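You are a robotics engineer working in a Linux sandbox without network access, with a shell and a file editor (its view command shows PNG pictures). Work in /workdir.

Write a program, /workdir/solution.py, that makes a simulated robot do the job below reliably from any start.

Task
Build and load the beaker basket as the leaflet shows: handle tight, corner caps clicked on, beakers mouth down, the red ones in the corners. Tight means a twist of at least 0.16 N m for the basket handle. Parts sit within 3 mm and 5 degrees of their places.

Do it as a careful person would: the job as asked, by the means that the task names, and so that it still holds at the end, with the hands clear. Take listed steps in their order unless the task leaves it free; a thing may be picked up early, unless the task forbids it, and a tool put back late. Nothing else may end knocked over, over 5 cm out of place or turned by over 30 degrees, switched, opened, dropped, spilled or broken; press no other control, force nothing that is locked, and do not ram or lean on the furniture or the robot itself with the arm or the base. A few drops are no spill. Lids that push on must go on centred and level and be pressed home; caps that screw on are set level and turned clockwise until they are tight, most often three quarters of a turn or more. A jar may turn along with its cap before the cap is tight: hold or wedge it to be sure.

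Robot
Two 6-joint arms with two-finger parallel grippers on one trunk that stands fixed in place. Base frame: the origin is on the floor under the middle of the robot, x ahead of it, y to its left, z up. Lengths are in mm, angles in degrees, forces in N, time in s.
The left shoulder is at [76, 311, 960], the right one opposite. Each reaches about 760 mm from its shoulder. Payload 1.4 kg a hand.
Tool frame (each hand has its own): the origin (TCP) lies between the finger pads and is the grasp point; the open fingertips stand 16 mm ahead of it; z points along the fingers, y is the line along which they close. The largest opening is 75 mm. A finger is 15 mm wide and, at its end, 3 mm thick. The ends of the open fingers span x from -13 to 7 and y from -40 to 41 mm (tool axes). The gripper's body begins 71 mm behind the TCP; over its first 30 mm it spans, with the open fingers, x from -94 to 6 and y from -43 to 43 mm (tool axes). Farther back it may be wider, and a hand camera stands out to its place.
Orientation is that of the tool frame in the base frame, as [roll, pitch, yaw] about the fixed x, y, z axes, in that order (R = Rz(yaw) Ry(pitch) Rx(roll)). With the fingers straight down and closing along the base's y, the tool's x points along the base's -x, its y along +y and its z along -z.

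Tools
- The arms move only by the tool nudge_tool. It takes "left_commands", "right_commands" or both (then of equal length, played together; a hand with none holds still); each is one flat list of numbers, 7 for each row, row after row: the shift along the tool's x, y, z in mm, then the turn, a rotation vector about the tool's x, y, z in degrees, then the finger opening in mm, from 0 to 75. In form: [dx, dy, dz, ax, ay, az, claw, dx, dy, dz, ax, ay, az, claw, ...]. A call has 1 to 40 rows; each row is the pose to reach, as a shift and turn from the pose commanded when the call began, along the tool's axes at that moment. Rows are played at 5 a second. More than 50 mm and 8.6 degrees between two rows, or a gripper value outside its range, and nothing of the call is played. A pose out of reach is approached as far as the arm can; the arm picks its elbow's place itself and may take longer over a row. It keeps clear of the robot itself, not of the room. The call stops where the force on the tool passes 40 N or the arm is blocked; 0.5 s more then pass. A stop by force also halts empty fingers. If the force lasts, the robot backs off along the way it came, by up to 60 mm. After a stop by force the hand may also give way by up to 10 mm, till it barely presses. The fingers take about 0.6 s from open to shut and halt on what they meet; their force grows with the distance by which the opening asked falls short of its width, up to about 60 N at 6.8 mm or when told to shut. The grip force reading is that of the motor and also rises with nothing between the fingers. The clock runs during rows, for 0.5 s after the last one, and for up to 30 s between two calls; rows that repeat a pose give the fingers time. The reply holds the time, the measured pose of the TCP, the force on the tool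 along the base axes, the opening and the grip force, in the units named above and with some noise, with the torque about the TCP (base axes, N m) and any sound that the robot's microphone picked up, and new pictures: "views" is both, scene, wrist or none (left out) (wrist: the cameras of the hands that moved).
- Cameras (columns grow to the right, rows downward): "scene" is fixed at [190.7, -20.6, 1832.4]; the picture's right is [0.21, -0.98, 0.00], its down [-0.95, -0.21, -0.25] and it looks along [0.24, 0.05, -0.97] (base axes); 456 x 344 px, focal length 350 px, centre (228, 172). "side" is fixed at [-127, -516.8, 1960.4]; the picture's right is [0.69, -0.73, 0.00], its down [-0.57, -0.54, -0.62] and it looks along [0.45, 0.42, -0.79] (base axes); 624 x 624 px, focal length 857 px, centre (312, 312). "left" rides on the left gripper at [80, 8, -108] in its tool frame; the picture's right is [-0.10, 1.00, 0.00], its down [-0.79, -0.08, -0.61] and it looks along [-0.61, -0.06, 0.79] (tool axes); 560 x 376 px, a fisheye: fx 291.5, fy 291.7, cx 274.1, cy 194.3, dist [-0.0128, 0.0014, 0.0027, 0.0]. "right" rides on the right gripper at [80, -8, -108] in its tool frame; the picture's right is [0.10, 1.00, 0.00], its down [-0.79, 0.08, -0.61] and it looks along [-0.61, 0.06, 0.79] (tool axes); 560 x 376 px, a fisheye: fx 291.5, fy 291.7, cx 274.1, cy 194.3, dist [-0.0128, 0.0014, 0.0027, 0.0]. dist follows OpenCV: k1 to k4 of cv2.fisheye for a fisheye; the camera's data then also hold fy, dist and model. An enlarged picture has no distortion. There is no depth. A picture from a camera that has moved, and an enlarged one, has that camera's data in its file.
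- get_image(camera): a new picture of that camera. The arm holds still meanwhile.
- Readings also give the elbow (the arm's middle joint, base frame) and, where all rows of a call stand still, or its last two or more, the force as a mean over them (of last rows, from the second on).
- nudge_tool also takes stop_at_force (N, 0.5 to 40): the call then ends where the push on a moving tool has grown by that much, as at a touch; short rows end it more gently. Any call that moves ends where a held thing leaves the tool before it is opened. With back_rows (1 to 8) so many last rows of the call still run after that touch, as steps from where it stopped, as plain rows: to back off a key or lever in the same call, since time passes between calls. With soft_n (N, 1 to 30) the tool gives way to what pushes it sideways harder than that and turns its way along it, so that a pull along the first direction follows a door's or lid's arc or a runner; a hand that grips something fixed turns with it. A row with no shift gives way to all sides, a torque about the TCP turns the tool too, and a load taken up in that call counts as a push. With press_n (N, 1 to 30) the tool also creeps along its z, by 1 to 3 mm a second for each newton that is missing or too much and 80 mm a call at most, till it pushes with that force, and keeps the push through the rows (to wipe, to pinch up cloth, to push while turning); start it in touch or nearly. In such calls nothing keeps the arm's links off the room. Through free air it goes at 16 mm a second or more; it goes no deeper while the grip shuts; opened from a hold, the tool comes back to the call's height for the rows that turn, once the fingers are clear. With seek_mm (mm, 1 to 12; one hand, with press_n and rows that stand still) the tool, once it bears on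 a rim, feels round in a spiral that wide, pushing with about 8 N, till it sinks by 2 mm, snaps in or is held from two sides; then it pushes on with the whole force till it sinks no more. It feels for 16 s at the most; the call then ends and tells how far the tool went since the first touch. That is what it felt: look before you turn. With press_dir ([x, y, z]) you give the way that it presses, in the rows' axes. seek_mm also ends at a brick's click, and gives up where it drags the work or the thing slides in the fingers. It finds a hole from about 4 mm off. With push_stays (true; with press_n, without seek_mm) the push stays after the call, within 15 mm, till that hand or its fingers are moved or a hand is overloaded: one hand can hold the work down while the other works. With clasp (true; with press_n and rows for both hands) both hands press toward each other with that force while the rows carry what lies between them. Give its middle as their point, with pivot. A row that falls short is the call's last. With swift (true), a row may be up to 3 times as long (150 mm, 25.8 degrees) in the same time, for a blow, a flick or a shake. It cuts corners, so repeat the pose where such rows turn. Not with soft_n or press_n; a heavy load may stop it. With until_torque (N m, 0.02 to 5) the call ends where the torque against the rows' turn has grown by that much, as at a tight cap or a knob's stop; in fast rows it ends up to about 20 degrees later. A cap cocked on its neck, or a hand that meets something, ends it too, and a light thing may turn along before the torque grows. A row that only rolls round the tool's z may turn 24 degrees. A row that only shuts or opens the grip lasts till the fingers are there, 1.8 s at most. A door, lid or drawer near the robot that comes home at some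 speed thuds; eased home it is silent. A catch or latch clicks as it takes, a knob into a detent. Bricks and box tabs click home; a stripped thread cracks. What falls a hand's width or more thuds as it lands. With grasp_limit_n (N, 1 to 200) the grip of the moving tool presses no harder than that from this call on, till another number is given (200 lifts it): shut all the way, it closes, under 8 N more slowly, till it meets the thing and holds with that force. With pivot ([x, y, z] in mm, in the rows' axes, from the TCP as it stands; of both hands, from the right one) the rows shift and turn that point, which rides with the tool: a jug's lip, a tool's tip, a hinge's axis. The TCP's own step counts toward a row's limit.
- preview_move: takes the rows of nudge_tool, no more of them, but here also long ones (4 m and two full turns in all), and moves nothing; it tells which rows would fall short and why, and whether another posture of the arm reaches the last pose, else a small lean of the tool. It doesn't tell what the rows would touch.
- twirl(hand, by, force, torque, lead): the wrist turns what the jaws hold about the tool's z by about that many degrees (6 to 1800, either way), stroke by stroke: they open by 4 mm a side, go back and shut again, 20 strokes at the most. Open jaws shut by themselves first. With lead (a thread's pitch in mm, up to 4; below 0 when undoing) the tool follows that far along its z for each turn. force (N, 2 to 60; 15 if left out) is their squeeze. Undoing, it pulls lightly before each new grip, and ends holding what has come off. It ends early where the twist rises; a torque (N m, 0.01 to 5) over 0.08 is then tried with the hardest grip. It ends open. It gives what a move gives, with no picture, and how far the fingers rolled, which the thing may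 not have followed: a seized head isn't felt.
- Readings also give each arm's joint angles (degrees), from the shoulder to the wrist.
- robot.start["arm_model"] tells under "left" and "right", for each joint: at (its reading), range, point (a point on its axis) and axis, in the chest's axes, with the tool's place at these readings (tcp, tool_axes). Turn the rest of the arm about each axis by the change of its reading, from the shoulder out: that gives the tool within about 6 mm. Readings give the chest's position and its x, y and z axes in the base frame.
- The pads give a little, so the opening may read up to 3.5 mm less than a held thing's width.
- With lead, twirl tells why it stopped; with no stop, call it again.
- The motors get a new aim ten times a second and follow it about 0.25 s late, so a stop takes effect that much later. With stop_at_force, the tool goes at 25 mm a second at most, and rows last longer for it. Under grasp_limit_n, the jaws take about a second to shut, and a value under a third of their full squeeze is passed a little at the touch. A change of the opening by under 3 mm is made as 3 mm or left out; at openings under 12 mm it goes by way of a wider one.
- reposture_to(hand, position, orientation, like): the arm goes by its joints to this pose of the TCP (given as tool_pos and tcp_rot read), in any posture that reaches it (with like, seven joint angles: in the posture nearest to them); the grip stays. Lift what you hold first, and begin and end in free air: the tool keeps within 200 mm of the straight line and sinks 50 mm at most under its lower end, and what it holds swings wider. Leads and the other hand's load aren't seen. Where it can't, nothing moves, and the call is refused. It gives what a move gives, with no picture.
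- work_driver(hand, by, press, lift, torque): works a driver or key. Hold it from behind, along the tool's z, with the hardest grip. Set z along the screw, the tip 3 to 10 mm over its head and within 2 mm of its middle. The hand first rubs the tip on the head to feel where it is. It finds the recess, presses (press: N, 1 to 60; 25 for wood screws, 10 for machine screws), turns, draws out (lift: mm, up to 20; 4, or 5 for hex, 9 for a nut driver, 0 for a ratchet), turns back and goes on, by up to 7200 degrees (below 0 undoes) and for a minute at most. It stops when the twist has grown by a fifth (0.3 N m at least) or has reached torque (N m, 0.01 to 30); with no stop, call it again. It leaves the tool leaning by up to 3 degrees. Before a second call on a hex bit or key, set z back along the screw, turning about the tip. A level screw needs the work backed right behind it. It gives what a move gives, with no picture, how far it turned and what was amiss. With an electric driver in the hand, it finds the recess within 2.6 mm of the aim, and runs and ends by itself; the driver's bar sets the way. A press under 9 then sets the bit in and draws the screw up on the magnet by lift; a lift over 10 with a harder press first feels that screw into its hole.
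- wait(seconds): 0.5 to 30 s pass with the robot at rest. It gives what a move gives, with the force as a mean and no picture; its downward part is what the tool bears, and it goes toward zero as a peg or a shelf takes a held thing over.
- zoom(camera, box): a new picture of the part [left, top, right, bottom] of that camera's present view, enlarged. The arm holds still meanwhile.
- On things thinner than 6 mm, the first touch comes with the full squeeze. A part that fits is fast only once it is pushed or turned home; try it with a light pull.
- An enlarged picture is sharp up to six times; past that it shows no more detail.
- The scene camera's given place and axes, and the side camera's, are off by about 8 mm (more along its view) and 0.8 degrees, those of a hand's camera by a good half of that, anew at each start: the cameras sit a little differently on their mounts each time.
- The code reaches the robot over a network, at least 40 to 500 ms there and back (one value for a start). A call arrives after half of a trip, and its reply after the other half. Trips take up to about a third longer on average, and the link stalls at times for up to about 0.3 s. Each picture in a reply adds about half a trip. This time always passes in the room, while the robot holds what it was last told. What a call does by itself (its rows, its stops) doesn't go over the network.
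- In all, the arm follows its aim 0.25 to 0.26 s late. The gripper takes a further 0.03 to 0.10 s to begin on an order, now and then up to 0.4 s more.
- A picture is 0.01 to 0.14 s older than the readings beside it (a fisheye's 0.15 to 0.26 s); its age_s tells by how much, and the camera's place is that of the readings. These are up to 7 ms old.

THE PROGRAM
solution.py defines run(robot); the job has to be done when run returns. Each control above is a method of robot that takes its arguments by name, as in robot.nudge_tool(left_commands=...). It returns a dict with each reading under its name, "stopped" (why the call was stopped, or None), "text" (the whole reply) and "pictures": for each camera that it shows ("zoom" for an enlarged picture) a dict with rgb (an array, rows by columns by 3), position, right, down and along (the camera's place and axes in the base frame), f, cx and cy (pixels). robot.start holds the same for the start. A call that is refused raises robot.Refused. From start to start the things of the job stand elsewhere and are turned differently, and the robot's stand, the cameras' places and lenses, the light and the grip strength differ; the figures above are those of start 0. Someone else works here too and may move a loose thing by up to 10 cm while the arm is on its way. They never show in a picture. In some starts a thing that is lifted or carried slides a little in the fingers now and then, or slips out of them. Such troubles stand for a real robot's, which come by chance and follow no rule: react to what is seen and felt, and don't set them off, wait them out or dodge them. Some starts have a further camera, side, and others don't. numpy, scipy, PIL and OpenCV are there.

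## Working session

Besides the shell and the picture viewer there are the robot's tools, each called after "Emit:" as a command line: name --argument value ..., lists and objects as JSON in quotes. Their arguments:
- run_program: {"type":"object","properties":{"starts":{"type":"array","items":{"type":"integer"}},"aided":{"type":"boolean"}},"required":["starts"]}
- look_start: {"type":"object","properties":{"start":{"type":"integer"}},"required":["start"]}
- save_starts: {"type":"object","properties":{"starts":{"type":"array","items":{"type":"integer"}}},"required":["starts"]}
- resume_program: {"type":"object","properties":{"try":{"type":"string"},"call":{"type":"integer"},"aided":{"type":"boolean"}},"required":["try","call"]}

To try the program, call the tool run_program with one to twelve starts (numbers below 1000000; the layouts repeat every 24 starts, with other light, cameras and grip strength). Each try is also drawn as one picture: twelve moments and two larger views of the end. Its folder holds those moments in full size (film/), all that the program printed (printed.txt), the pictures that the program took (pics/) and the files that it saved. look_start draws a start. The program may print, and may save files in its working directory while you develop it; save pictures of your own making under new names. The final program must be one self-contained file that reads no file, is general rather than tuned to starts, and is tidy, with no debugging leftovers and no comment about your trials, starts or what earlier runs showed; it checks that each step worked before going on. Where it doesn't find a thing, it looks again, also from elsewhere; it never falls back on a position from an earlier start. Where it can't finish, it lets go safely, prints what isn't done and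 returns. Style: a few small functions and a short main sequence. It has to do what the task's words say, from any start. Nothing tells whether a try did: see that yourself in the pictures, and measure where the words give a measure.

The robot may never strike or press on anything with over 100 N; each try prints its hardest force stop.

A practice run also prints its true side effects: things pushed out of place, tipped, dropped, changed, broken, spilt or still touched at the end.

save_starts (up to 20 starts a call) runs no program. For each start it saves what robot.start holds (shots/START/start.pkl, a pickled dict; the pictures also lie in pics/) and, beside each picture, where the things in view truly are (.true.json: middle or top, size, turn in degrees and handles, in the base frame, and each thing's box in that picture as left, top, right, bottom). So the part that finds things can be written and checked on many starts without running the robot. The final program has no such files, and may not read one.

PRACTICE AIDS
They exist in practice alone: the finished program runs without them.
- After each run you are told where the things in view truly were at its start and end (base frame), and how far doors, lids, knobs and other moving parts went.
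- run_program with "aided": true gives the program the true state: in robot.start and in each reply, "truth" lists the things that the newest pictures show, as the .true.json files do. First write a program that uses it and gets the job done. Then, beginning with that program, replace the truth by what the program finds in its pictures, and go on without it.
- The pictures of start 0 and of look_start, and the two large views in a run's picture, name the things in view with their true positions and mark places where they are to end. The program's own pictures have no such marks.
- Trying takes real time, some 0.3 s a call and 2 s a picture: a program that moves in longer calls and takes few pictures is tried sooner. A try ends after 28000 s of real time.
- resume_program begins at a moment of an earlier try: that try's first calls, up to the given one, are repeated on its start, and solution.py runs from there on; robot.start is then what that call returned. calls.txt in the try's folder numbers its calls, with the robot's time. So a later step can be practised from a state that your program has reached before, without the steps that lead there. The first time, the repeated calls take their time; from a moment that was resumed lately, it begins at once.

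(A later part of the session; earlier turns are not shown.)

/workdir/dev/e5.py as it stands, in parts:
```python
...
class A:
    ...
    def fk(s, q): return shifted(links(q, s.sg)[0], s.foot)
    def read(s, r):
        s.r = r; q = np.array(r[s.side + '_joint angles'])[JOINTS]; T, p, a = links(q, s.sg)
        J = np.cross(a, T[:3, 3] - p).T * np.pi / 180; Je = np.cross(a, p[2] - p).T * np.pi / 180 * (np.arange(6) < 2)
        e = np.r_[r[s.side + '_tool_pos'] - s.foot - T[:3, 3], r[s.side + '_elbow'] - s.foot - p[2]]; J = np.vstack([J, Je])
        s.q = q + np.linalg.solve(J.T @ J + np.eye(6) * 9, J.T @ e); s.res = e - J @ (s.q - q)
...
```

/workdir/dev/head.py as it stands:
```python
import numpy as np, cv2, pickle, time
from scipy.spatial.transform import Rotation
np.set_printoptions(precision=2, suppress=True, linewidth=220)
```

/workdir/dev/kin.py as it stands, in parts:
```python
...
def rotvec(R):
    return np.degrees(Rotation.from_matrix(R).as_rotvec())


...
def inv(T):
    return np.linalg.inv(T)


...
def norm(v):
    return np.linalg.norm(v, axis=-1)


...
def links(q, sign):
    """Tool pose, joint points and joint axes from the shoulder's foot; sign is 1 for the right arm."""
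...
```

```bash
cd /workdir; cat runs/009_start7/out.txt | grep -v '^left\|^chest\|elbow'| cut -c1-250; tail -16 runs/009_start16/out.txt| cut -c1-250; cat dev/head.py dev/kin.py > tmp/k.py; cat > tmp/p.py <<'E'
from k import *
D = np.array([.35, 1.4, .9, 1.1, .75, .75])
for d in ('009_start7','009_start16'):
    L=pickle.load(open(f'../runs/{d}/log.pkl','rb')); print(d,'res',np.mean([e['res'] for e in L],0),np.std([e['res'] for e in L],0))
    E=[e for e in L if e['tag']=='pulse']; A=np.array([e['Q'][1]-e['Q'][0] for e in E]); M=np.array([e['q']-e['q0'] for e in E])
    for j in range(6):
        s=''
        for sg in (1,-1):
            for lo in (.8,1.25,1.7,2.15):
                m=(A[:,j]*sg/D[j]>lo)&(A[:,j]*sg/D[j]<lo+.45); s+=' %5.2f~%.2f'%((M[m,j]*sg).mean(),M[m,j].std())
            s+=' |'
        print(j,s)
    E=[e for e in L if e['tag']=='step']; d=np.array([e['Q'][-1]-e['q0']+[0,0,.15,.3,.05,.05] for e in E]); M=np.array([e['q']-e['q0'] for e in E])
    for sg in(1,-1): print('step',sg,[('%.2f~%.2f'%((M-d)[d[:,j]*sg>1,j].mean(),(M-d)[d[:,j]*sg>1,j].std())) for j in range(6)])
    tau=[];dq=[]
    for e in L:
        T,p,a=links(e['q'],1); tau.append(np.cross(a,T[:3,3]-p)@e['F'][:3]/1000+a@e['F'][3:]); dq.append(np.radians(e['q']-e['Q'][-1]))
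    tau=np.array(tau)[:170];dq=np.array(dq)[:170]; ok=np.array([e['tag'] in('pulse','step','go') for e in L])[:170]
    ok[140:150]=True
    print('kp',[np.polyfit(dq[ok,j],tau[ok,j],1).round(2).tolist() for j in range(6)])
    E=[e for e in L if e['tag']=='press']; 
    for e in E[-3:]:
        T,p,a=links(e['q'],1); print((np.cross(a,T[:3,3]-p)@e['F'][:3]/1000+a@e['F'][3:])/np.radians(e['q']-e['Q'][-1]))
E
cd tmp; python3 p.py
```

```text
009_start7 res [ 0.01 -0.03  0.02 -0.03  0.13  0.01] [0.05 0.06 0.06 0.23 0.17 0.32]
0  -0.04~0.07   nan~nan  0.02~0.00  0.01~0.02 | -0.00~0.03 -0.01~0.03   nan~nan   nan~nan |
1   0.01~0.00  0.08~0.00   nan~nan  0.42~0.01 | -0.02~0.00   nan~nan  0.05~0.04   nan~nan |
2   0.02~0.00  0.16~0.08   nan~nan  0.09~0.00 |  0.10~0.00   nan~nan  0.06~0.07  0.08~0.07 |
3   0.03~0.00   nan~nan  0.22~0.06  0.22~0.05 |  0.41~0.03  0.41~0.00  0.55~0.04   nan~nan |
4   0.08~0.00   nan~nan  0.06~0.07  0.18~0.03 |  0.08~0.00  0.12~0.02  0.48~0.00   nan~nan |
5  -0.01~0.00  0.00~0.00  0.20~0.00  0.29~0.00 | -0.01~0.00   nan~nan  0.15~0.05  0.24~0.05 |/workdir/tmp/p.py:10: RuntimeWarning: Mean of empty slice.
  m=(A[:,j]*sg/D[j]>lo)&(A[:,j]*sg/D[j]<lo+.45); s+=' %5.2f~%.2f'%((M[m,j]*sg).mean(),M[m,j].std())
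numpy/_core/_methods.py:144: RuntimeWarning: invalid value encountered in scalar divide
  ret = ret.dtype.type(ret / rcount)
numpy/_core/_methods.py:222: RuntimeWarning: Degrees of freedom <= 0 for slice
  ret = _var(a, axis=axis, dtype=dtype, out=out, ddof=ddof,
numpy/_core/_methods.py:180: RuntimeWarning: invalid value encountered in divide
  arrmean = um.true_divide(arrmean, div, out=arrmean,
numpy/_core/_methods.py:214: RuntimeWarning: invalid value encountered in scalar divide
  ret = ret.dtype.type(ret / rcount)
Traceback (most recent call last):
  File "/workdir/tmp/p.py", line 14, in <module>
    for sg in(1,-1): print('step',sg,[('%.2f~%.2f'%((M-d)[d[:,j]*sg>1,j].mean(),(M-d)[d[:,j]*sg>1,j].std())) for j in range(6)])
                                                          ~^^^^^
IndexError: too many indices for array: array is 1-dimensional, but 2 were indexed
```

```bash
cd /workdir; ls; ls dev runs | head -80
```

```text
dev
pics
runs
shots
solution.py
start0
tmp
dev:
base.py
e1.py
e2.py
e3.py
e4.py
e5.py
explib.py
head.py
kin.py
tile.py
vis0.py

runs:
002_start1
004_start0
005_start0
006_start0
006_start3
007_start0
008_start0
008_start13
008_start3
008_start8
009_start16
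009_start7
```

```bash
cd /workdir; cat dev/head.py dev/kin.py dev/e5.py
```

```text
import numpy as np, cv2, pickle, time
from scipy.spatial.transform import Rotation
np.set_printoptions(precision=2, suppress=True, linewidth=220)
# ---------------------------------------------------------------- geometry

X, Y, Z = np.eye(3)
DOWN = np.diag([-1., 1, -1])


def turn(axis, angle):
    """Rotation matrices about a coordinate axis (0, 1, 2), for any shape of angles in degrees."""
    a = np.radians(np.asarray(angle, float))
    R = np.zeros(a.shape + (3, 3))
    i, j = (axis + 1) % 3, (axis + 2) % 3
    R[..., axis, axis] = 1
    R[..., i, i] = R[..., j, j] = np.cos(a)
    R[..., j, i] = np.sin(a)
    R[..., i, j] = -np.sin(a)
    return R


def rot(v):
    return cv2.Rodrigues(np.radians(np.asarray(v, float)))[0]


def rotvec(R):
    return np.degrees(Rotation.from_matrix(R).as_rotvec())


def pose(R=np.eye(3), p=(0, 0, 0)):
    R, p = np.asarray(R, float), np.asarray(p, float)
    T = np.zeros(np.broadcast_shapes(R.shape[:-2], p.shape[:-1]) + (4, 4))
    T[..., :3, :3], T[..., :3, 3], T[..., 3, 3] = R, p, 1
    return T


def inv(T):
    return np.linalg.inv(T)


def apply(T, P):
    return np.asarray(P, float) @ np.swapaxes(T[..., :3, :3], -1, -2) + (T[..., None, :3, 3] if T.ndim > 2 else T[:3, 3])


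def shifted(T, d):
    return pose(p=d) @ T


def nudged(T, x, centre):
    """T turned by x[3:] about centre and shifted by x[:3]."""
    R = rot(x[3:6])
    return pose(R, centre - R @ centre + x[:3]) @ T


def unit(v):
    return v / (np.linalg.norm(v, axis=-1, keepdims=True) + 1e-9)


def norm(v):
    return np.linalg.norm(v, axis=-1)


def aim(yaw, tilt, lean=0):
    """Fingers down, then turned by yaw, tilted away from the camera's side and leant sideways."""
    return turn(2, yaw) @ DOWN @ turn(1, -np.asarray(tilt, float)) @ turn(0, lean)


# ---------------------------------------------------------------- the arm's links

SHOULDER, UPPER, FORE, WRIST, HAND = 20., 264., np.array([245., 0, 60]), 74., np.array([44., 0, 166.3])
JOINTS = [0, 1, 3, 4, 5, 6]


def links(q, sign):
    """Tool pose, joint points and joint axes from the shoulder's foot; sign is 1 for the right arm."""
    q = np.asarray(q, float)
    R0 = turn(2, sign * q[..., 0])
    R3 = R0 @ turn(1, q[..., 1:4].sum(-1) - 180)
    R4 = R3 @ turn(0, sign * (90 - q[..., 4]))
    R = R4 @ turn(2, -sign * q[..., 5]) @ DOWN
    p1 = R0 @ (SHOULDER * X)
    p2 = p1 + R0 @ turn(1, q[..., 1]) @ (UPPER * Z)
    p3 = p2 + R0 @ turn(1, q[..., 1] + q[..., 2] - 90) @ FORE
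    p4 = p3 - R3 @ (WRIST * Z)
    axes = [sign * R0[..., 2]] + [R0[..., 1]] * 3 + [-sign * R3[..., 0], -sign * R4[..., 2]]
    return pose(R, p4 + R @ HAND), np.stack([0 * p1, p1, p2, p3, p4, p4], -2), np.stack(axes, -2)


def solve_links(T, sign):
    """Joint angles for tool poses, elbow up; an elbow angle of 0 marks a pose out of reach."""
    w = T[..., :3, 3] - T[..., :3, :3] @ HAND
    yaw = np.degrees(np.arctan2(w[..., 1], w[..., 0]))
    M = turn(2, -yaw) @ T[..., :3, :3] @ DOWN
    pitch = np.arctan2(M[..., 0, 2], M[..., 2, 2])
    r = np.hypot(w[..., 0], w[..., 1]) - SHOULDER + WRIST * np.sin(pitch)
    h = w[..., 2] + WRIST * np.cos(pitch)
    fore = norm(FORE)
    c = (r * r + h * h - UPPER ** 2 - fore ** 2) / (2 * UPPER * fore)
    bend = np.arccos(np.clip(c, -1, 1))
    q1 = np.degrees(np.arctan2(r, h) - np.arctan2(fore * np.sin(bend), UPPER + fore * np.cos(bend)))
    q2 = np.degrees(bend + np.arctan2(FORE[2], FORE[0]))
    return np.stack([sign * yaw, q1, np.where(c < 1, q2, 0), np.degrees(pitch) + 180 - q1 - q2,
                     90 + sign * np.degrees(np.arcsin(np.clip(M[..., 1, 2], -1, 1))),
                     -sign * np.degrees(np.arctan2(M[..., 1, 0], M[..., 1, 1]))], -1)
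OUT = open('out.txt', 'w'); LOG = []
def P(*a): print(*a, file=OUT, flush=True)
class A:
    def __init__(s, robot, side):
        s.robot, s.side, s.sg = robot, side, 1 if side == 'right' else -1
        s.foot = np.array([60, -300. * s.sg, 960]); s.read(robot.start); s.cmd = s.q.copy(); s.claw = 75
    def fk(s, q): return shifted(links(q, s.sg)[0], s.foot)
    def read(s, r):
        s.r = r; q = np.array(r[s.side + '_joint angles'])[JOINTS]; T, p, a = links(q, s.sg)
        J = np.cross(a, T[:3, 3] - p).T * np.pi / 180; Je = np.cross(a, p[2] - p).T * np.pi / 180 * (np.arange(6) < 2)
        e = np.r_[r[s.side + '_tool_pos'] - s.foot - T[:3, 3], r[s.side + '_elbow'] - s.foot - p[2]]; J = np.vstack([J, Je])
        s.q = q + np.linalg.solve(J.T @ J + np.eye(6) * 9, J.T @ e); s.res = e - J @ (s.q - q)
    def play(s, Q, tag='', **kw):
        D = inv(s.fk(s.cmd)) @ s.fk(np.array(Q)); rows = np.c_[D[:, :3, 3], rotvec(D[:, :3, :3]), np.full(len(D), s.claw)]
        q0 = s.q; s.read(s.robot.nudge_tool(**{s.side + '_commands': rows.ravel().tolist()}, **kw)); s.cmd = np.array(Q[-1])
        LOG.append(dict(tag=tag, Q=np.array(Q), q0=q0, q=s.q, F=np.r_[s.r[s.side + '_ft_force'], s.r[s.side + '_ft_torque']], res=s.res, t=s.r['clock']))
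    def go(s, q, n=None, hold=2, **kw):
        n = n or int(np.abs(q - s.cmd).max() / 3) + 1
        s.play(list(np.linspace(s.cmd, q, n + 1)[1:]) + [q] * hold, **kw)
def run(robot):
    try: main(robot)
    finally: pickle.dump(LOG, open('log.pkl', 'wb'))
def main(robot):
    R = A(robot, 'right'); rng = np.random.default_rng(0)
    D = np.array([.35, 1.4, .9, 1.1, .75, .75]); b = np.array([0, 0, .15, .3, .05, .05])
    for q0 in ([30, 45, 70, 35, 100, 20.], [20, 25, 95, 45, 80, -30.]):
        R.go(np.array(q0), tag='go')
        for k in range(45):
            n = R.q - b; sg = np.where(np.abs(R.q - q0) > 1.5, np.sign(q0 - R.q), rng.choice([-1, 1], 6)); amp = sg * D * rng.uniform(.8, 2.6, 6)
            R.play([n, n + amp, n, n], tag='pulse')
        for k in range(25):
            n = R.q - b; sg = np.where(np.abs(R.q - q0) > 1.5, np.sign(q0 - R.q), rng.choice([-1, 1], 6)); d = sg * rng.uniform(.3, 3, 6)
            R.play([n + sg * D * .8 + d * f for f in (.33, .67, 1, 1)] + [n + d] * 2, tag='step')
    r = robot.preview_move(right_commands=[0, 0, 10, 0, 0, 0, 75]); P(r['text'])
    q = np.array([25, 35, 85, 45, 90, 0.]); T = R.fk(q)
    r = robot.reposture_to(hand='right', position=T[:3, 3].tolist(), orientation=Rotation.from_matrix(T[:3, :3]).as_euler('xyz', degrees=True).tolist()); R.read(r); P('repost', r['clock'], R.q - q, r['text'][-300:]); R.cmd = q
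    def dith(tag):
        for k in range(2):
            c = R.cmd.copy(); R.play([c + D * a for a in (3, 3, 3, 3)] + [c + D * 3] * 2); u = R.q - R.cmd; R.play([c - D * 3] * 6); v = R.q - R.cmd; R.play([c] * 3); P(tag, 'centre', (u + v) / 2, 'half', (v - u) / 2)
    dith('after reposture')
    R.claw = 0; q = solve_links(shifted(pose(aim(0, 15), (380, -230, 790)), -R.foot), 1); R.go(q); dith('before touch')
    q2 = solve_links(shifted(pose(aim(0, 15), (380, -230, 720)), -R.foot), 1); q1 = R.cmd.copy()
    R.go(q2, n=10, hold=0, stop_at_force=8); P(R.r['text'][-700:], R.r['stopped']); R.cmd = R.q.copy()
    R.go(q1); dith('after stop'); 
    r = robot.reposture_to(hand='right', position=R.fk(q1)[:3, 3].tolist(), orientation=Rotation.from_matrix(R.fk(q1)[:3, :3]).as_euler('xyz', degrees=True).tolist()); P('clock', R.r['clock'], r['clock']); R.read(r); R.cmd = q1; dith('after reposture2')
    for z in range(770, 690, -8):
        R.go(solve_links(shifted(pose(aim(0, 15), (380, -230, z)), -R.foot), 1), tag='press'); P(z, R.r['right_tool_pos'], R.q - R.cmd, LOG[-1]['F'], R.r['stopped'])
        if R.r['stopped']: break
    R.go(q1); dith('end')
```

```bash
cd /workdir; cat dev/vis0.py; cat tmp/k1.py
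```

```text
from base import *
np.set_printoptions(precision=2, suppress=True, linewidth=220)
def move(T, P): return P @ T[:3, :3].T + T[:3, 3]
class Shot:
    def __init__(s, pic):
        s.rgb = pic['rgb']; s.f = pic['f']; s.c = np.array([pic['cx'], pic['cy']]) - .5
        u, _, vt = np.linalg.svd(np.array([pic['right'], pic['down'], pic['along']]).T)
        s.told = pose(u @ vt, pic['position']); s.C = s.told.copy()
        s.log = np.log(cv2.GaussianBlur(s.rgb.astype('f4'), (0, 0), .8) + 12)
        s.grey = s.log.mean(2)
    def px(s, P, C=None):
        C = s.C if C is None else C
        Q = (P - C[:3, 3]) @ C[:3, :3]
        return Q[:, :2] / np.maximum(Q[:, 2:], 1) * s.f + s.c
    def inside(s, uv, m=3):
        return (uv > m).all(1) & (uv < np.array(s.rgb.shape[1::-1]) - 1 - m).all(1)
def sample(img, uv):
    uv = uv.astype('f4'); return cv2.remap(img, uv[..., 0], uv[..., 1], cv2.INTER_LINEAR, borderMode=cv2.BORDER_REPLICATE)
def normals(sh, P, T, S, C=None):
    uv = sh.px(P, C); t = sh.px(P + .1 * T, C) - uv; t /= np.linalg.norm(t, axis=1, keepdims=True) + 1e-9
    n = np.c_[-t[:, 1], t[:, 0]]
    return uv, n * np.where(((sh.px(P + .1 * S, C) - uv) * n).sum(1) < 0, -1, 1)[:, None]
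def find_edges(img, uv, n, reach, signed, cap=.08):
    t = np.arange(-reach - 2, reach + 3.)
    pts = uv[:, None] + t[None, :, None] * n[:, None]; side = n[:, None, ::-1] * (1, -1)
    prof = (sample(img, pts) + sample(img, pts + side) + sample(img, pts - side)) / 3
    g = (prof[:, 2:] - prof[:, :-2]) / 2
    g = np.where(signed[:, None], g, np.abs(g))
    a, b, c = g[:, :-2], g[:, 1:-1], g[:, 2:]; t = t[2:-2]
    w = np.clip(b / cap, 0, 1) * ((b >= a) & (b > c))
    k = (w * np.exp(-(t / reach) ** 2)).argmax(1); i = np.arange(len(k))
    a, b, c = a[i, k], b[i, k], c[i, k]
    return t[k] + np.clip(.5 * (a - c) / np.minimum(a - 2 * b + c, -1e-9), -.5, .5), w[i, k]
def hidden(P, eye, boxes):
    d = eye - P; d /= np.linalg.norm(d, axis=1, keepdims=True); d[np.abs(d) < 1e-9] = 1e-9
    a = (boxes[None, :, 0] - P[:, None]) / d[:, None]; b = (boxes[None, :, 1] - P[:, None]) / d[:, None]
    lo = np.minimum(a, b).max(2); hi = np.maximum(a, b).min(2)
    return ((hi > np.maximum(lo, 0) + .3)).any(1)
G0 = dict(p=12.7, h=7, fz=4, a=91.5, o=95.5, H=44, wp=12.7, ww=7, w0=8, w1=36, d=101.5, pr=10, pH=46, gr=5, gH=54, br=14, bH=8, sr=4, sH=22, s=31, sg=2.5, so=5.5, sd=5.5, sH2=38)
def basket(g, eye, full=False):
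    g = type('G', (), g); E = []
    X, Y, Z = np.eye(3)
    def add(P, T, S, signed, kind):
        P = np.atleast_2d(P); E.append(np.c_[P, np.broadcast_to(T, P.shape), np.broadcast_to(S, P.shape), np.full(len(P), signed), np.full(len(P), kind)])
    def line(a, b, n): return np.linspace(np.array(a, float), np.array(b, float), n)
    k = np.arange(14) - 6.5; out = []
    for q in range(4):
        R = rot([0, 0, 90 * q]); e = eye @ R; E.clear()
        u, v = [x.ravel() for x in np.meshgrid(k, k)]; m = np.hypot(u, v) > 1.7
        add(np.c_[u * g.p + g.h / 2, v * g.p, 0 * u + g.fz][m], Y, X, 1, 0)
        add(line((g.a, -85, g.H), (g.a, 85, g.H), 40), Y, X, e[0] < 91, 1)
        add(line((g.o, -85, g.H), (g.o, 85, g.H), 40), Y, -X, e[0] > 96, 1)
        if e[0] < 91: add(line((g.a, -85, g.fz), (g.a, 85, g.fz), 30), Y, -X, 1, 2)
        near, far = (g.a, g.o) if e[0] < 93 else (g.o, g.a)
        for sg in (-1, 1):
            for z in (18, 24, 30):
                y = k * g.wp + sg * g.ww / 2; ok = np.abs(e[1] - k * 12.7) * 4 < 4.5 * abs(e[0] - 93)
                ok &= np.abs(np.abs(k) - 2.5) > .6
                add(np.c_[np.where((k * 12.7 + sg * 3.5 - e[1]) * sg > 0, far, near), y, 0 * y + z][ok], Z, -sg * Y, 0, 3)
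        add(np.c_[0 * k + near, k * g.wp, 0 * k + g.w1][np.abs(np.abs(k) - 2.5) > .6], Y, -Z, 0, 3)
        if full and e[0] < 80:
            add(np.c_[0 * k + near, k * g.wp, 0 * k + g.w0][np.abs(np.abs(k) - 2.5) > .6], Y, Z, 0, 3)
            for s1 in (-1, 1):
                for s2 in (-1, 1):
                    for w in (g.sg, g.so): add(line((g.a - g.sd, s1 * g.s + s2 * w, 10), (g.a - g.sd, s1 * g.s + s2 * w, 34), 8), Z, Y, 0, 5)
        def ring(c, r, z, n, kind):
            t = np.arange(n) * 2 * np.pi / n; D = np.c_[np.cos(t), np.sin(t), 0 * t]
            m = D[:, :2] @ (e[:2] - np.round(c, -2)) > 0
            add((np.r_[c, z] + r * D)[m], np.cross(Z, D)[m], -D[m], 1, kind)
        def sides(c, r, z0, z1, n, kind):
            v = e[:2] - np.round(c, -2); v = np.r_[v / np.linalg.norm(v), 0]
            for sg in (-1, 1):
                D = sg * np.cross(Z, v); add(line(np.r_[c, z0] + r * D, np.r_[c, z1] + r * D, n), Z, D, 0, kind)
        c = np.array([g.d, g.d]); ring(c, g.pr, g.pH, 20, 4); sides(c, g.pr, 8, 40, 10, 4); ring(c, g.gr, g.gH, 14, 4)
        if q == 0:
            ring(np.zeros(2), g.br, g.bH, 30, 6)
            if full: ring(np.zeros(2), g.sr - 1, g.sH, 14, 6); sides(np.zeros(2), g.sr, 11, 19, 6, 6)
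        A = np.vstack(E); out.append(np.c_[A[:, :3] @ R.T, A[:, 3:6] @ R.T, A[:, 6:9] @ R.T, A[:, 9:]])
    return np.vstack(out)
def walls(g):
    a, o, H = g['a'] + .3, g['o'] - .3, g['H'] - .3; d = g['d']
    return np.array([[(a, -o, 0), (o, o, H)], [(-o, -o, 0), (-a, o, H)], [(-o, a, 0), (o, o, H)], [(-o, -o, 0), (o, -a, H)], [(-3, -3, 0), (3, 3, 20)]] + [[(i * d - 6.5, j * d - 6.5, 0), (i * d + 6.5, j * d + 6.5, 45)] for i in (-1, 1) for j in (-1, 1)])
def visible(sh, g, E):
    eye = sh.C[:3, 3]; W = walls(g); P = E[:, :3]
    d = eye - P; P2 = P + np.where(E[:, 10:] == 3, d / np.abs(np.where(np.abs(P[:, :1]) > np.abs(P[:, 1:2]), d[:, :1], d[:, 1:2])) * 4.2, 0)
    return ~hidden(P2, eye, W) & sh.inside(sh.px(P)) & ((P - eye) @ sh.C[:3, 2] > 20)
def nudged(C, x, c):
    R = rot(x[3:6]); return pose(R @ C[:3, :3], R @ (C[:3, 3] - c) + c + x[:3])
def refine(sh, E, reaches, prior=(1e-2, 1e-1)):
    P, T, S, sg = E[:, :3], E[:, 3:6], E[:, 6:9], E[:, 9] > 0; c = P.mean(0)
    for reach in reaches:
        uv, n = normals(sh, P, T, S); d, w = find_edges(sh.grey, uv, n, reach, sg)
        J = np.array([((sh.px(P, nudged(sh.C, e * .01, c)) - uv) * n).sum(1) / .01 for e in np.eye(6)]).T
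        x = np.zeros(6)
        for it in range(4):
            W = w / (1 + ((d - J @ x) / (reach * (.5, .3, .2, .2)[it])) ** 2) ** 2
            x = np.linalg.solve(J.T @ (J * W[:, None]) + np.diag(np.repeat(prior, 3)), J.T @ (W * d))
        sh.C = nudged(sh.C, x, c)
    return (w * np.exp(-((d - J @ x) / 1.0) ** 2))
def score(sh, E, C=None):
    uv, n = normals(sh, E[:, :3], E[:, 3:6], E[:, 6:9], C); m = sh.inside(uv)
    d, w = find_edges(sh.grey, uv, n, 2, E[:, 9] > 0)
    return w * m * np.exp(-(d / 1.5) ** 2)
def lock(sh, g, span=4):
    C0 = sh.C.copy(); E = basket(g, C0[:3, 3]); E = E[visible(sh, g, E)]; F = E[E[:, 10] == 0]
    if len(F) < 30: return 0
    best = (-1, C0); mid = F[:, :3].mean(0)
    for off in [(0, 0, 0), (-35, 0, 0), (35, 0, 0), (0, 35, 0), (0, -35, 0)]:
        sh.C = C0.copy(); c = mid + off; r = np.linalg.norm(F[:, :3] - c, axis=1); near = F[r < 25]
        if len(near) < 12: continue
        k = sh.f / np.linalg.norm(C0[:3, 3] - c)
        Cs = [pose(p=(i, j, 0)) @ C0 for i in np.arange(-6, 6.5, 1.25) for j in np.arange(-6, 6.5, 1.25)]
        sh.C = max(Cs, key=lambda C: score(sh, near, C).sum())
        for rad in (25, 40, 60, 90): refine(sh, F[r < rad], [max(2, int(1.5 * k))] * 2, prior=(1, 10))
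        s = refine(sh, F, [max(2, int(1.5 * k)), 2]).sum()
        if s > best[0]: best = (s, sh.C)
    C1 = best[1]; res = []
    for i in range(-span, span + 1):
        for j in range(-span, span + 1):
            sh.C = pose(p=(i * g['p'], j * g['p'], 0)) @ C1; res.append((score(sh, E).sum(), sh.C))
    res.sort(key=lambda t: -t[0]); out = []
    for _, C in res[:6]:
        sh.C = C; E = basket(g, C[:3, 3]); E = E[visible(sh, g, E)]
        if len(E) > 30: out.append((refine(sh, E, [5, 4, 3, 2]).sum(), sh.C))
    out.sort(key=lambda t: -t[0]); sh.C = out[0][1]
    return out[0][0], out[1][0]
def draw(sh, P, col=(0, 0, 255), im=None, k=2):
    im = cv2.resize(sh.rgb[..., ::-1], None, fx=k, fy=k, interpolation=cv2.INTER_CUBIC) if im is None else im
    for u in (sh.px(P) + .5) * k - .5:
        if np.abs(u).max() < 5000: cv2.circle(im, tuple(np.round(u * 8).astype(int)), 10, col, -1, cv2.LINE_AA, 3)
    return im
import sys; sys.path.insert(0,'/workdir/dev')
from vis0 import *
from scipy.optimize import least_squares
S=pickle.load(open('tmp/S.pkl','rb'))
def cam_of(side):
    sg = 1 if side == 'left' else -1
    al = np.array([-.607, -.06 * sg, .792]); rt = np.array([-.0995 * sg, .995, 0]); al /= np.linalg.norm(al); rt -= al * (rt @ al); rt /= np.linalg.norm(rt)
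    return pose(np.array([rt, np.cross(al, rt), al]).T, (79.6, 8 * sg, -108.3))
def grav(K,q):
    T,p,a=K.chain(q); Z=np.array([0,0,-9.81e-3])
    ms=[(1.5,(p[1]+p[2])/2,1),(1.0,(p[2]+p[3])/2,2),(.45,p[4],3),(.4,p[5],4),(.6,move(T,np.array([-40,0,-85.])),5)]
    return np.array([sum(a[j]@np.cross(c-p[j],m*Z) for m,c,k in ms if k>=j) for j in range(6)])
for run in ('008_start0','008_start8','008_start13'):
  st=pickle.load(open(f'runs/{run}/log.pkl','rb'))['start']
  for side in ('right','left'):
    K=Kin(st,side); D=[s for s in S if s['run']==run and s['cam']==side and s['n']>350]; B=np.array(D[0]['B'],float); M=cam_of(side)
    Q=np.array([K.ik(pose(p=B)@s['told']@inv(M),np.array(s['read'][side+'_joint angles'])[[0,1,3,4,5,6]])[0] for s in D]); G=np.array([grav(K,q) for q in Q])
    QC=np.array([K.ik(s['cmd'],q)[0] for s,q in zip(D,Q)])
    def res(x,mode):
        out=[]
        for s,q,gr,qc in zip(D,Q,G,QC):
            dq=x[:6].copy()
            if mode>=1: dq+=x[15:21]*gr
            if mode>=2: dq+=x[21:27]*np.tanh(gr/.03)
            if mode>=3: dq+=x[27:33]*np.tanh((qc-q)/.3)
            if mode>=4: dq+=x[33:39]*(q-Q.mean(0))/50
            C=pose(p=-B-x[12:15])@K.fk(q+dq)@pose(rot(x[9:12]),x[6:9])@M
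            out.append(np.r_[(C@inv(s['C']))[:3,3],rotvec(C[:3,:3]@s['C'][:3,:3].T)*3])
        return np.r_[np.ravel(out),.3*x/np.r_[[2]*6,[3]*3,[.5]*3,[5,5,2],[1]*24]]
    for mode in (0,1,2,3,4):
        r=least_squares(res,np.zeros(39),args=(mode,)); e=r.fun[:-39].reshape(-1,6)
        print(run,side,mode,len(D),'rms',e.std(0)/[1,1,1,3,3,3], '' if mode not in(0,4) else r.x[:15])
    print('    ',r.x[15:].reshape(4,6).round(2).tolist())
```

View /workdir/start0/pics/000_side.png

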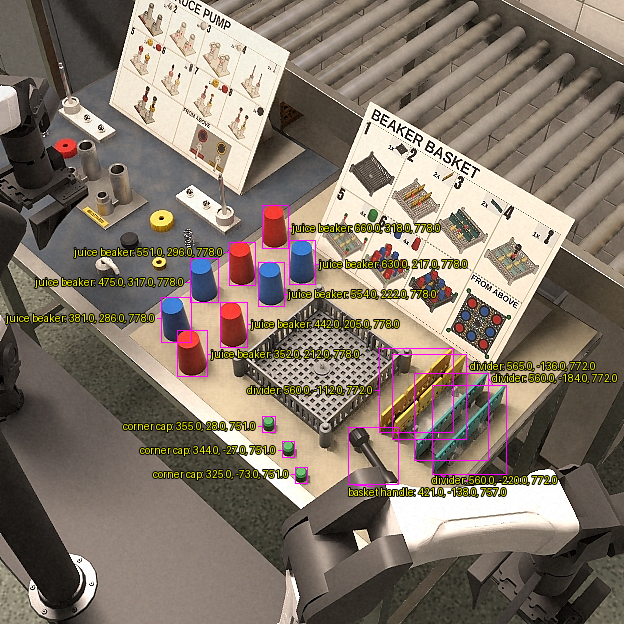

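```bash
cd /workdir; python3 - <<'E'
s=open('dev/e5.py').read()
s=s.replace("""        D = inv(s.fk(s.cmd)) @ s.fk(np.array(Q));""","""        Q = [np.array(q) for q in Q]; out = []; p = s.cmd
        for q in Q:
            d = inv(s.fk(p)) @ s.fk(q); n = int(max(norm(d[:3, 3]) / 47, norm(rotvec(d[:3, :3])) / 8.2)) + 1
            out += list(np.linspace(p, q, n + 1)[1:]); p = q
        Q = out
        D = inv(s.fk(s.cmd)) @ s.fk(np.array(Q));""")
s=s.replace("range(45)","range(40)").replace("range(25)","range(20)")
open('dev/e5.py','w').write(s)
E
cat dev/head.py dev/kin.py dev/e5.py > solution.py; cat tmp/p.py
```

```text
from k import *
D = np.array([.35, 1.4, .9, 1.1, .75, .75])
for d in ('009_start7','009_start16'):
    L=pickle.load(open(f'../runs/{d}/log.pkl','rb')); print(d,'res',np.mean([e['res'] for e in L],0),np.std([e['res'] for e in L],0))
    E=[e for e in L if e['tag']=='pulse']; A=np.array([e['Q'][1]-e['Q'][0] for e in E]); M=np.array([e['q']-e['q0'] for e in E])
    for j in range(6):
        s=''
        for sg in (1,-1):
            for lo in (.8,1.25,1.7,2.15):
                m=(A[:,j]*sg/D[j]>lo)&(A[:,j]*sg/D[j]<lo+.45); s+=' %5.2f~%.2f'%((M[m,j]*sg).mean(),M[m,j].std())
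            s+=' |'
        print(j,s)
    E=[e for e in L if e['tag']=='step']; d=np.array([e['Q'][-1]-e['q0']+[0,0,.15,.3,.05,.05] for e in E]); M=np.array([e['q']-e['q0'] for e in E])
    for sg in(1,-1): print('step',sg,[('%.2f~%.2f'%((M-d)[d[:,j]*sg>1,j].mean(),(M-d)[d[:,j]*sg>1,j].std())) for j in range(6)])
    tau=[];dq=[]
    for e in L:
        T,p,a=links(e['q'],1); tau.append(np.cross(a,T[:3,3]-p)@e['F'][:3]/1000+a@e['F'][3:]); dq.append(np.radians(e['q']-e['Q'][-1]))
    tau=np.array(tau)[:170];dq=np.array(dq)[:170]; ok=np.array([e['tag'] in('pulse','step','go') for e in L])[:170]
    ok[140:150]=True
    print('kp',[np.polyfit(dq[ok,j],tau[ok,j],1).round(2).tolist() for j in range(6)])
    E=[e for e in L if e['tag']=='press']; 
    for e in E[-3:]:
        T,p,a=links(e['q'],1); print((np.cross(a,T[:3,3]-p)@e['F'][:3]/1000+a@e['F'][3:])/np.radians(e['q']-e['Q'][-1]))
```

Emit:
run_program --starts '[16,7]' --aided true

```text
start 16: the program ran to its end; ended at 290 s after 168 calls; force stops 1, the hardest at 43 N; side effects: none; picture: runs/010_start16/film.png
truly, at the start (base frame, mm): divider middle [557.0, -83.0, 765.0], turned -1.0 degrees; divider middle [561.0, -130.0, 772.0], turned -2.0 degrees; divider middle [556.0, -165.0, 772.0], turned 5.0 degrees; divider middle [560.0, -220.0, 772.0], turned 0.0 degrees; juice beaker middle [351.0, 203.0, 778.0], turned 71.0 degrees; juice beaker middle [362.0, 321.0, 778.0], turned 64.0 degrees; juice beaker middle [450.0, 193.0, 778.0], turned 85.0 degrees; juice beaker middle [472.0, 328.0, 778.0], turned 67.0 degrees; juice beaker middle [541.0, 218.0, 778.0], turned 72.0 degrees; juice beaker middle [558.0, 320.0, 778.0], turned 95.0 degrees; juice beaker middle [614.0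, 226.0, 778.0], turned 94.0 degrees; juice beaker middle [732.0, 274.0, 778.0], turned 107.0 degrees; basket handle middle [318.0, -75.0, 755.0], turned -114.0 degrees; corner cap middle [432.0, -161.0, 751.0], turned 76.0 degrees; corner cap middle [323.0, 11.0, 751.0], turned 114.0 degrees; corner cap middle [640.0, 140.0, 751.0], turned 8.0 degrees
truly, at the end (base frame, mm): divider middle [557.0, -83.0, 765.0], turned -1.0 degrees; divider middle [561.0, -130.0, 772.0], turned -2.0 degrees; divider middle [556.0, -165.0, 772.0], turned 5.0 degrees; divider middle [560.0, -220.0, 772.0], turned 0.0 degrees; juice beaker middle [351.0, 203.0, 778.0], turned 71.0 degrees; juice beaker middle [362.0, 321.0, 778.0], turned 64.0 degrees; juice beaker middle [450.0, 193.0, 778.0], turned 85.0 degrees; juice beaker middle [472.0, 328.0, 778.0], turned 67.0 degrees; juice beaker middle [541.0, 218.0, 778.0], turned 72.0 degrees; juice beaker middle [558.0, 320.0, 778.0], turned 95.0 degrees; juice beaker middle [614.0, 226.0, 778.0], turned 94.0 degrees; juice beaker middle [732.0, 274.0, 778.0], turned 107.0 degrees; basket handle middle [318.0, -75.0, 755.0], turned -114.0 degrees; corner cap middle [432.0, -161.0, 751.0], turned 76.0 degrees; corner cap middle [323.0, 11.0, 751.0], turned 114.0 degrees; corner cap middle [640.0, 140.0, 751.0], turned 8.0 degrees

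start 7: the program ran to its end; ended at 308 s after 168 calls; force stops 1, the hardest at 45 N; side effects: none; picture: runs/010_start7/film.png
truly, at the start (base frame, mm): divider middle [544.0, -82.0, 766.0], turned -3.0 degrees; divider middle [560.0, -148.0, 772.0], turned 0.0 degrees; divider middle [560.0, -172.0, 772.0], turned 2.0 degrees; divider middle [560.0, -220.0, 772.0], turned 0.0 degrees; juice beaker middle [386.0, 215.0, 778.0], turned 69.0 degrees; juice beaker middle [360.0, 313.0, 778.0], turned 113.0 degrees; juice beaker middle [472.0, 216.0, 778.0], turned 81.0 degrees; juice beaker middle [439.0, 321.0, 778.0], turned 87.0 degrees; juice beaker middle [550.0, 197.0, 778.0], turned 66.0 degrees; juice beaker middle [525.0, 297.0, 778.0], turned 65.0 degrees; juice beaker middle [643.0, 216.0, 778.0], turned 94.0 degrees; juice beaker middle [645.0, 306.0, 778.0], turned 73.0 degrees; basket handle middle [636.0, -27.0, 757.0], turned -90.0 degrees; corner cap middle [423.0, -211.0, 751.0], turned -63.0 degrees; corner cap middle [437.0, -167.0, 751.0], turned 168.0 degrees; corner cap middle [319.0, 191.0, 751.0], turned -69.0 degrees
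truly, at the end (base frame, mm): divider middle [544.0, -82.0, 766.0], turned -3.0 degrees; divider middle [560.0, -148.0, 772.0], turned 0.0 degrees; divider middle [560.0, -172.0, 772.0], turned 2.0 degrees; divider middle [560.0, -220.0, 772.0], turned 0.0 degrees; juice beaker middle [386.0, 215.0, 778.0], turned 69.0 degrees; juice beaker middle [360.0, 313.0, 778.0], turned 113.0 degrees; juice beaker middle [472.0, 216.0, 778.0], turned 81.0 degrees; juice beaker middle [439.0, 321.0, 778.0], turned 87.0 degrees; juice beaker middle [550.0, 197.0, 778.0], turned 66.0 degrees; juice beaker middle [525.0, 297.0, 778.0], turned 65.0 degrees; juice beaker middle [643.0, 216.0, 778.0], turned 94.0 degrees; juice beaker middle [645.0, 306.0, 778.0], turned 73.0 degrees; basket handle middle [636.0, -27.0, 757.0], turned -90.0 degrees; corner cap middle [423.0, -211.0, 751.0], turned -63.0 degrees; corner cap middle [437.0, -167.0, 751.0], turned 168.0 degrees; corner cap middle [319.0, 191.0, 751.0], turned -69.0 degrees
```

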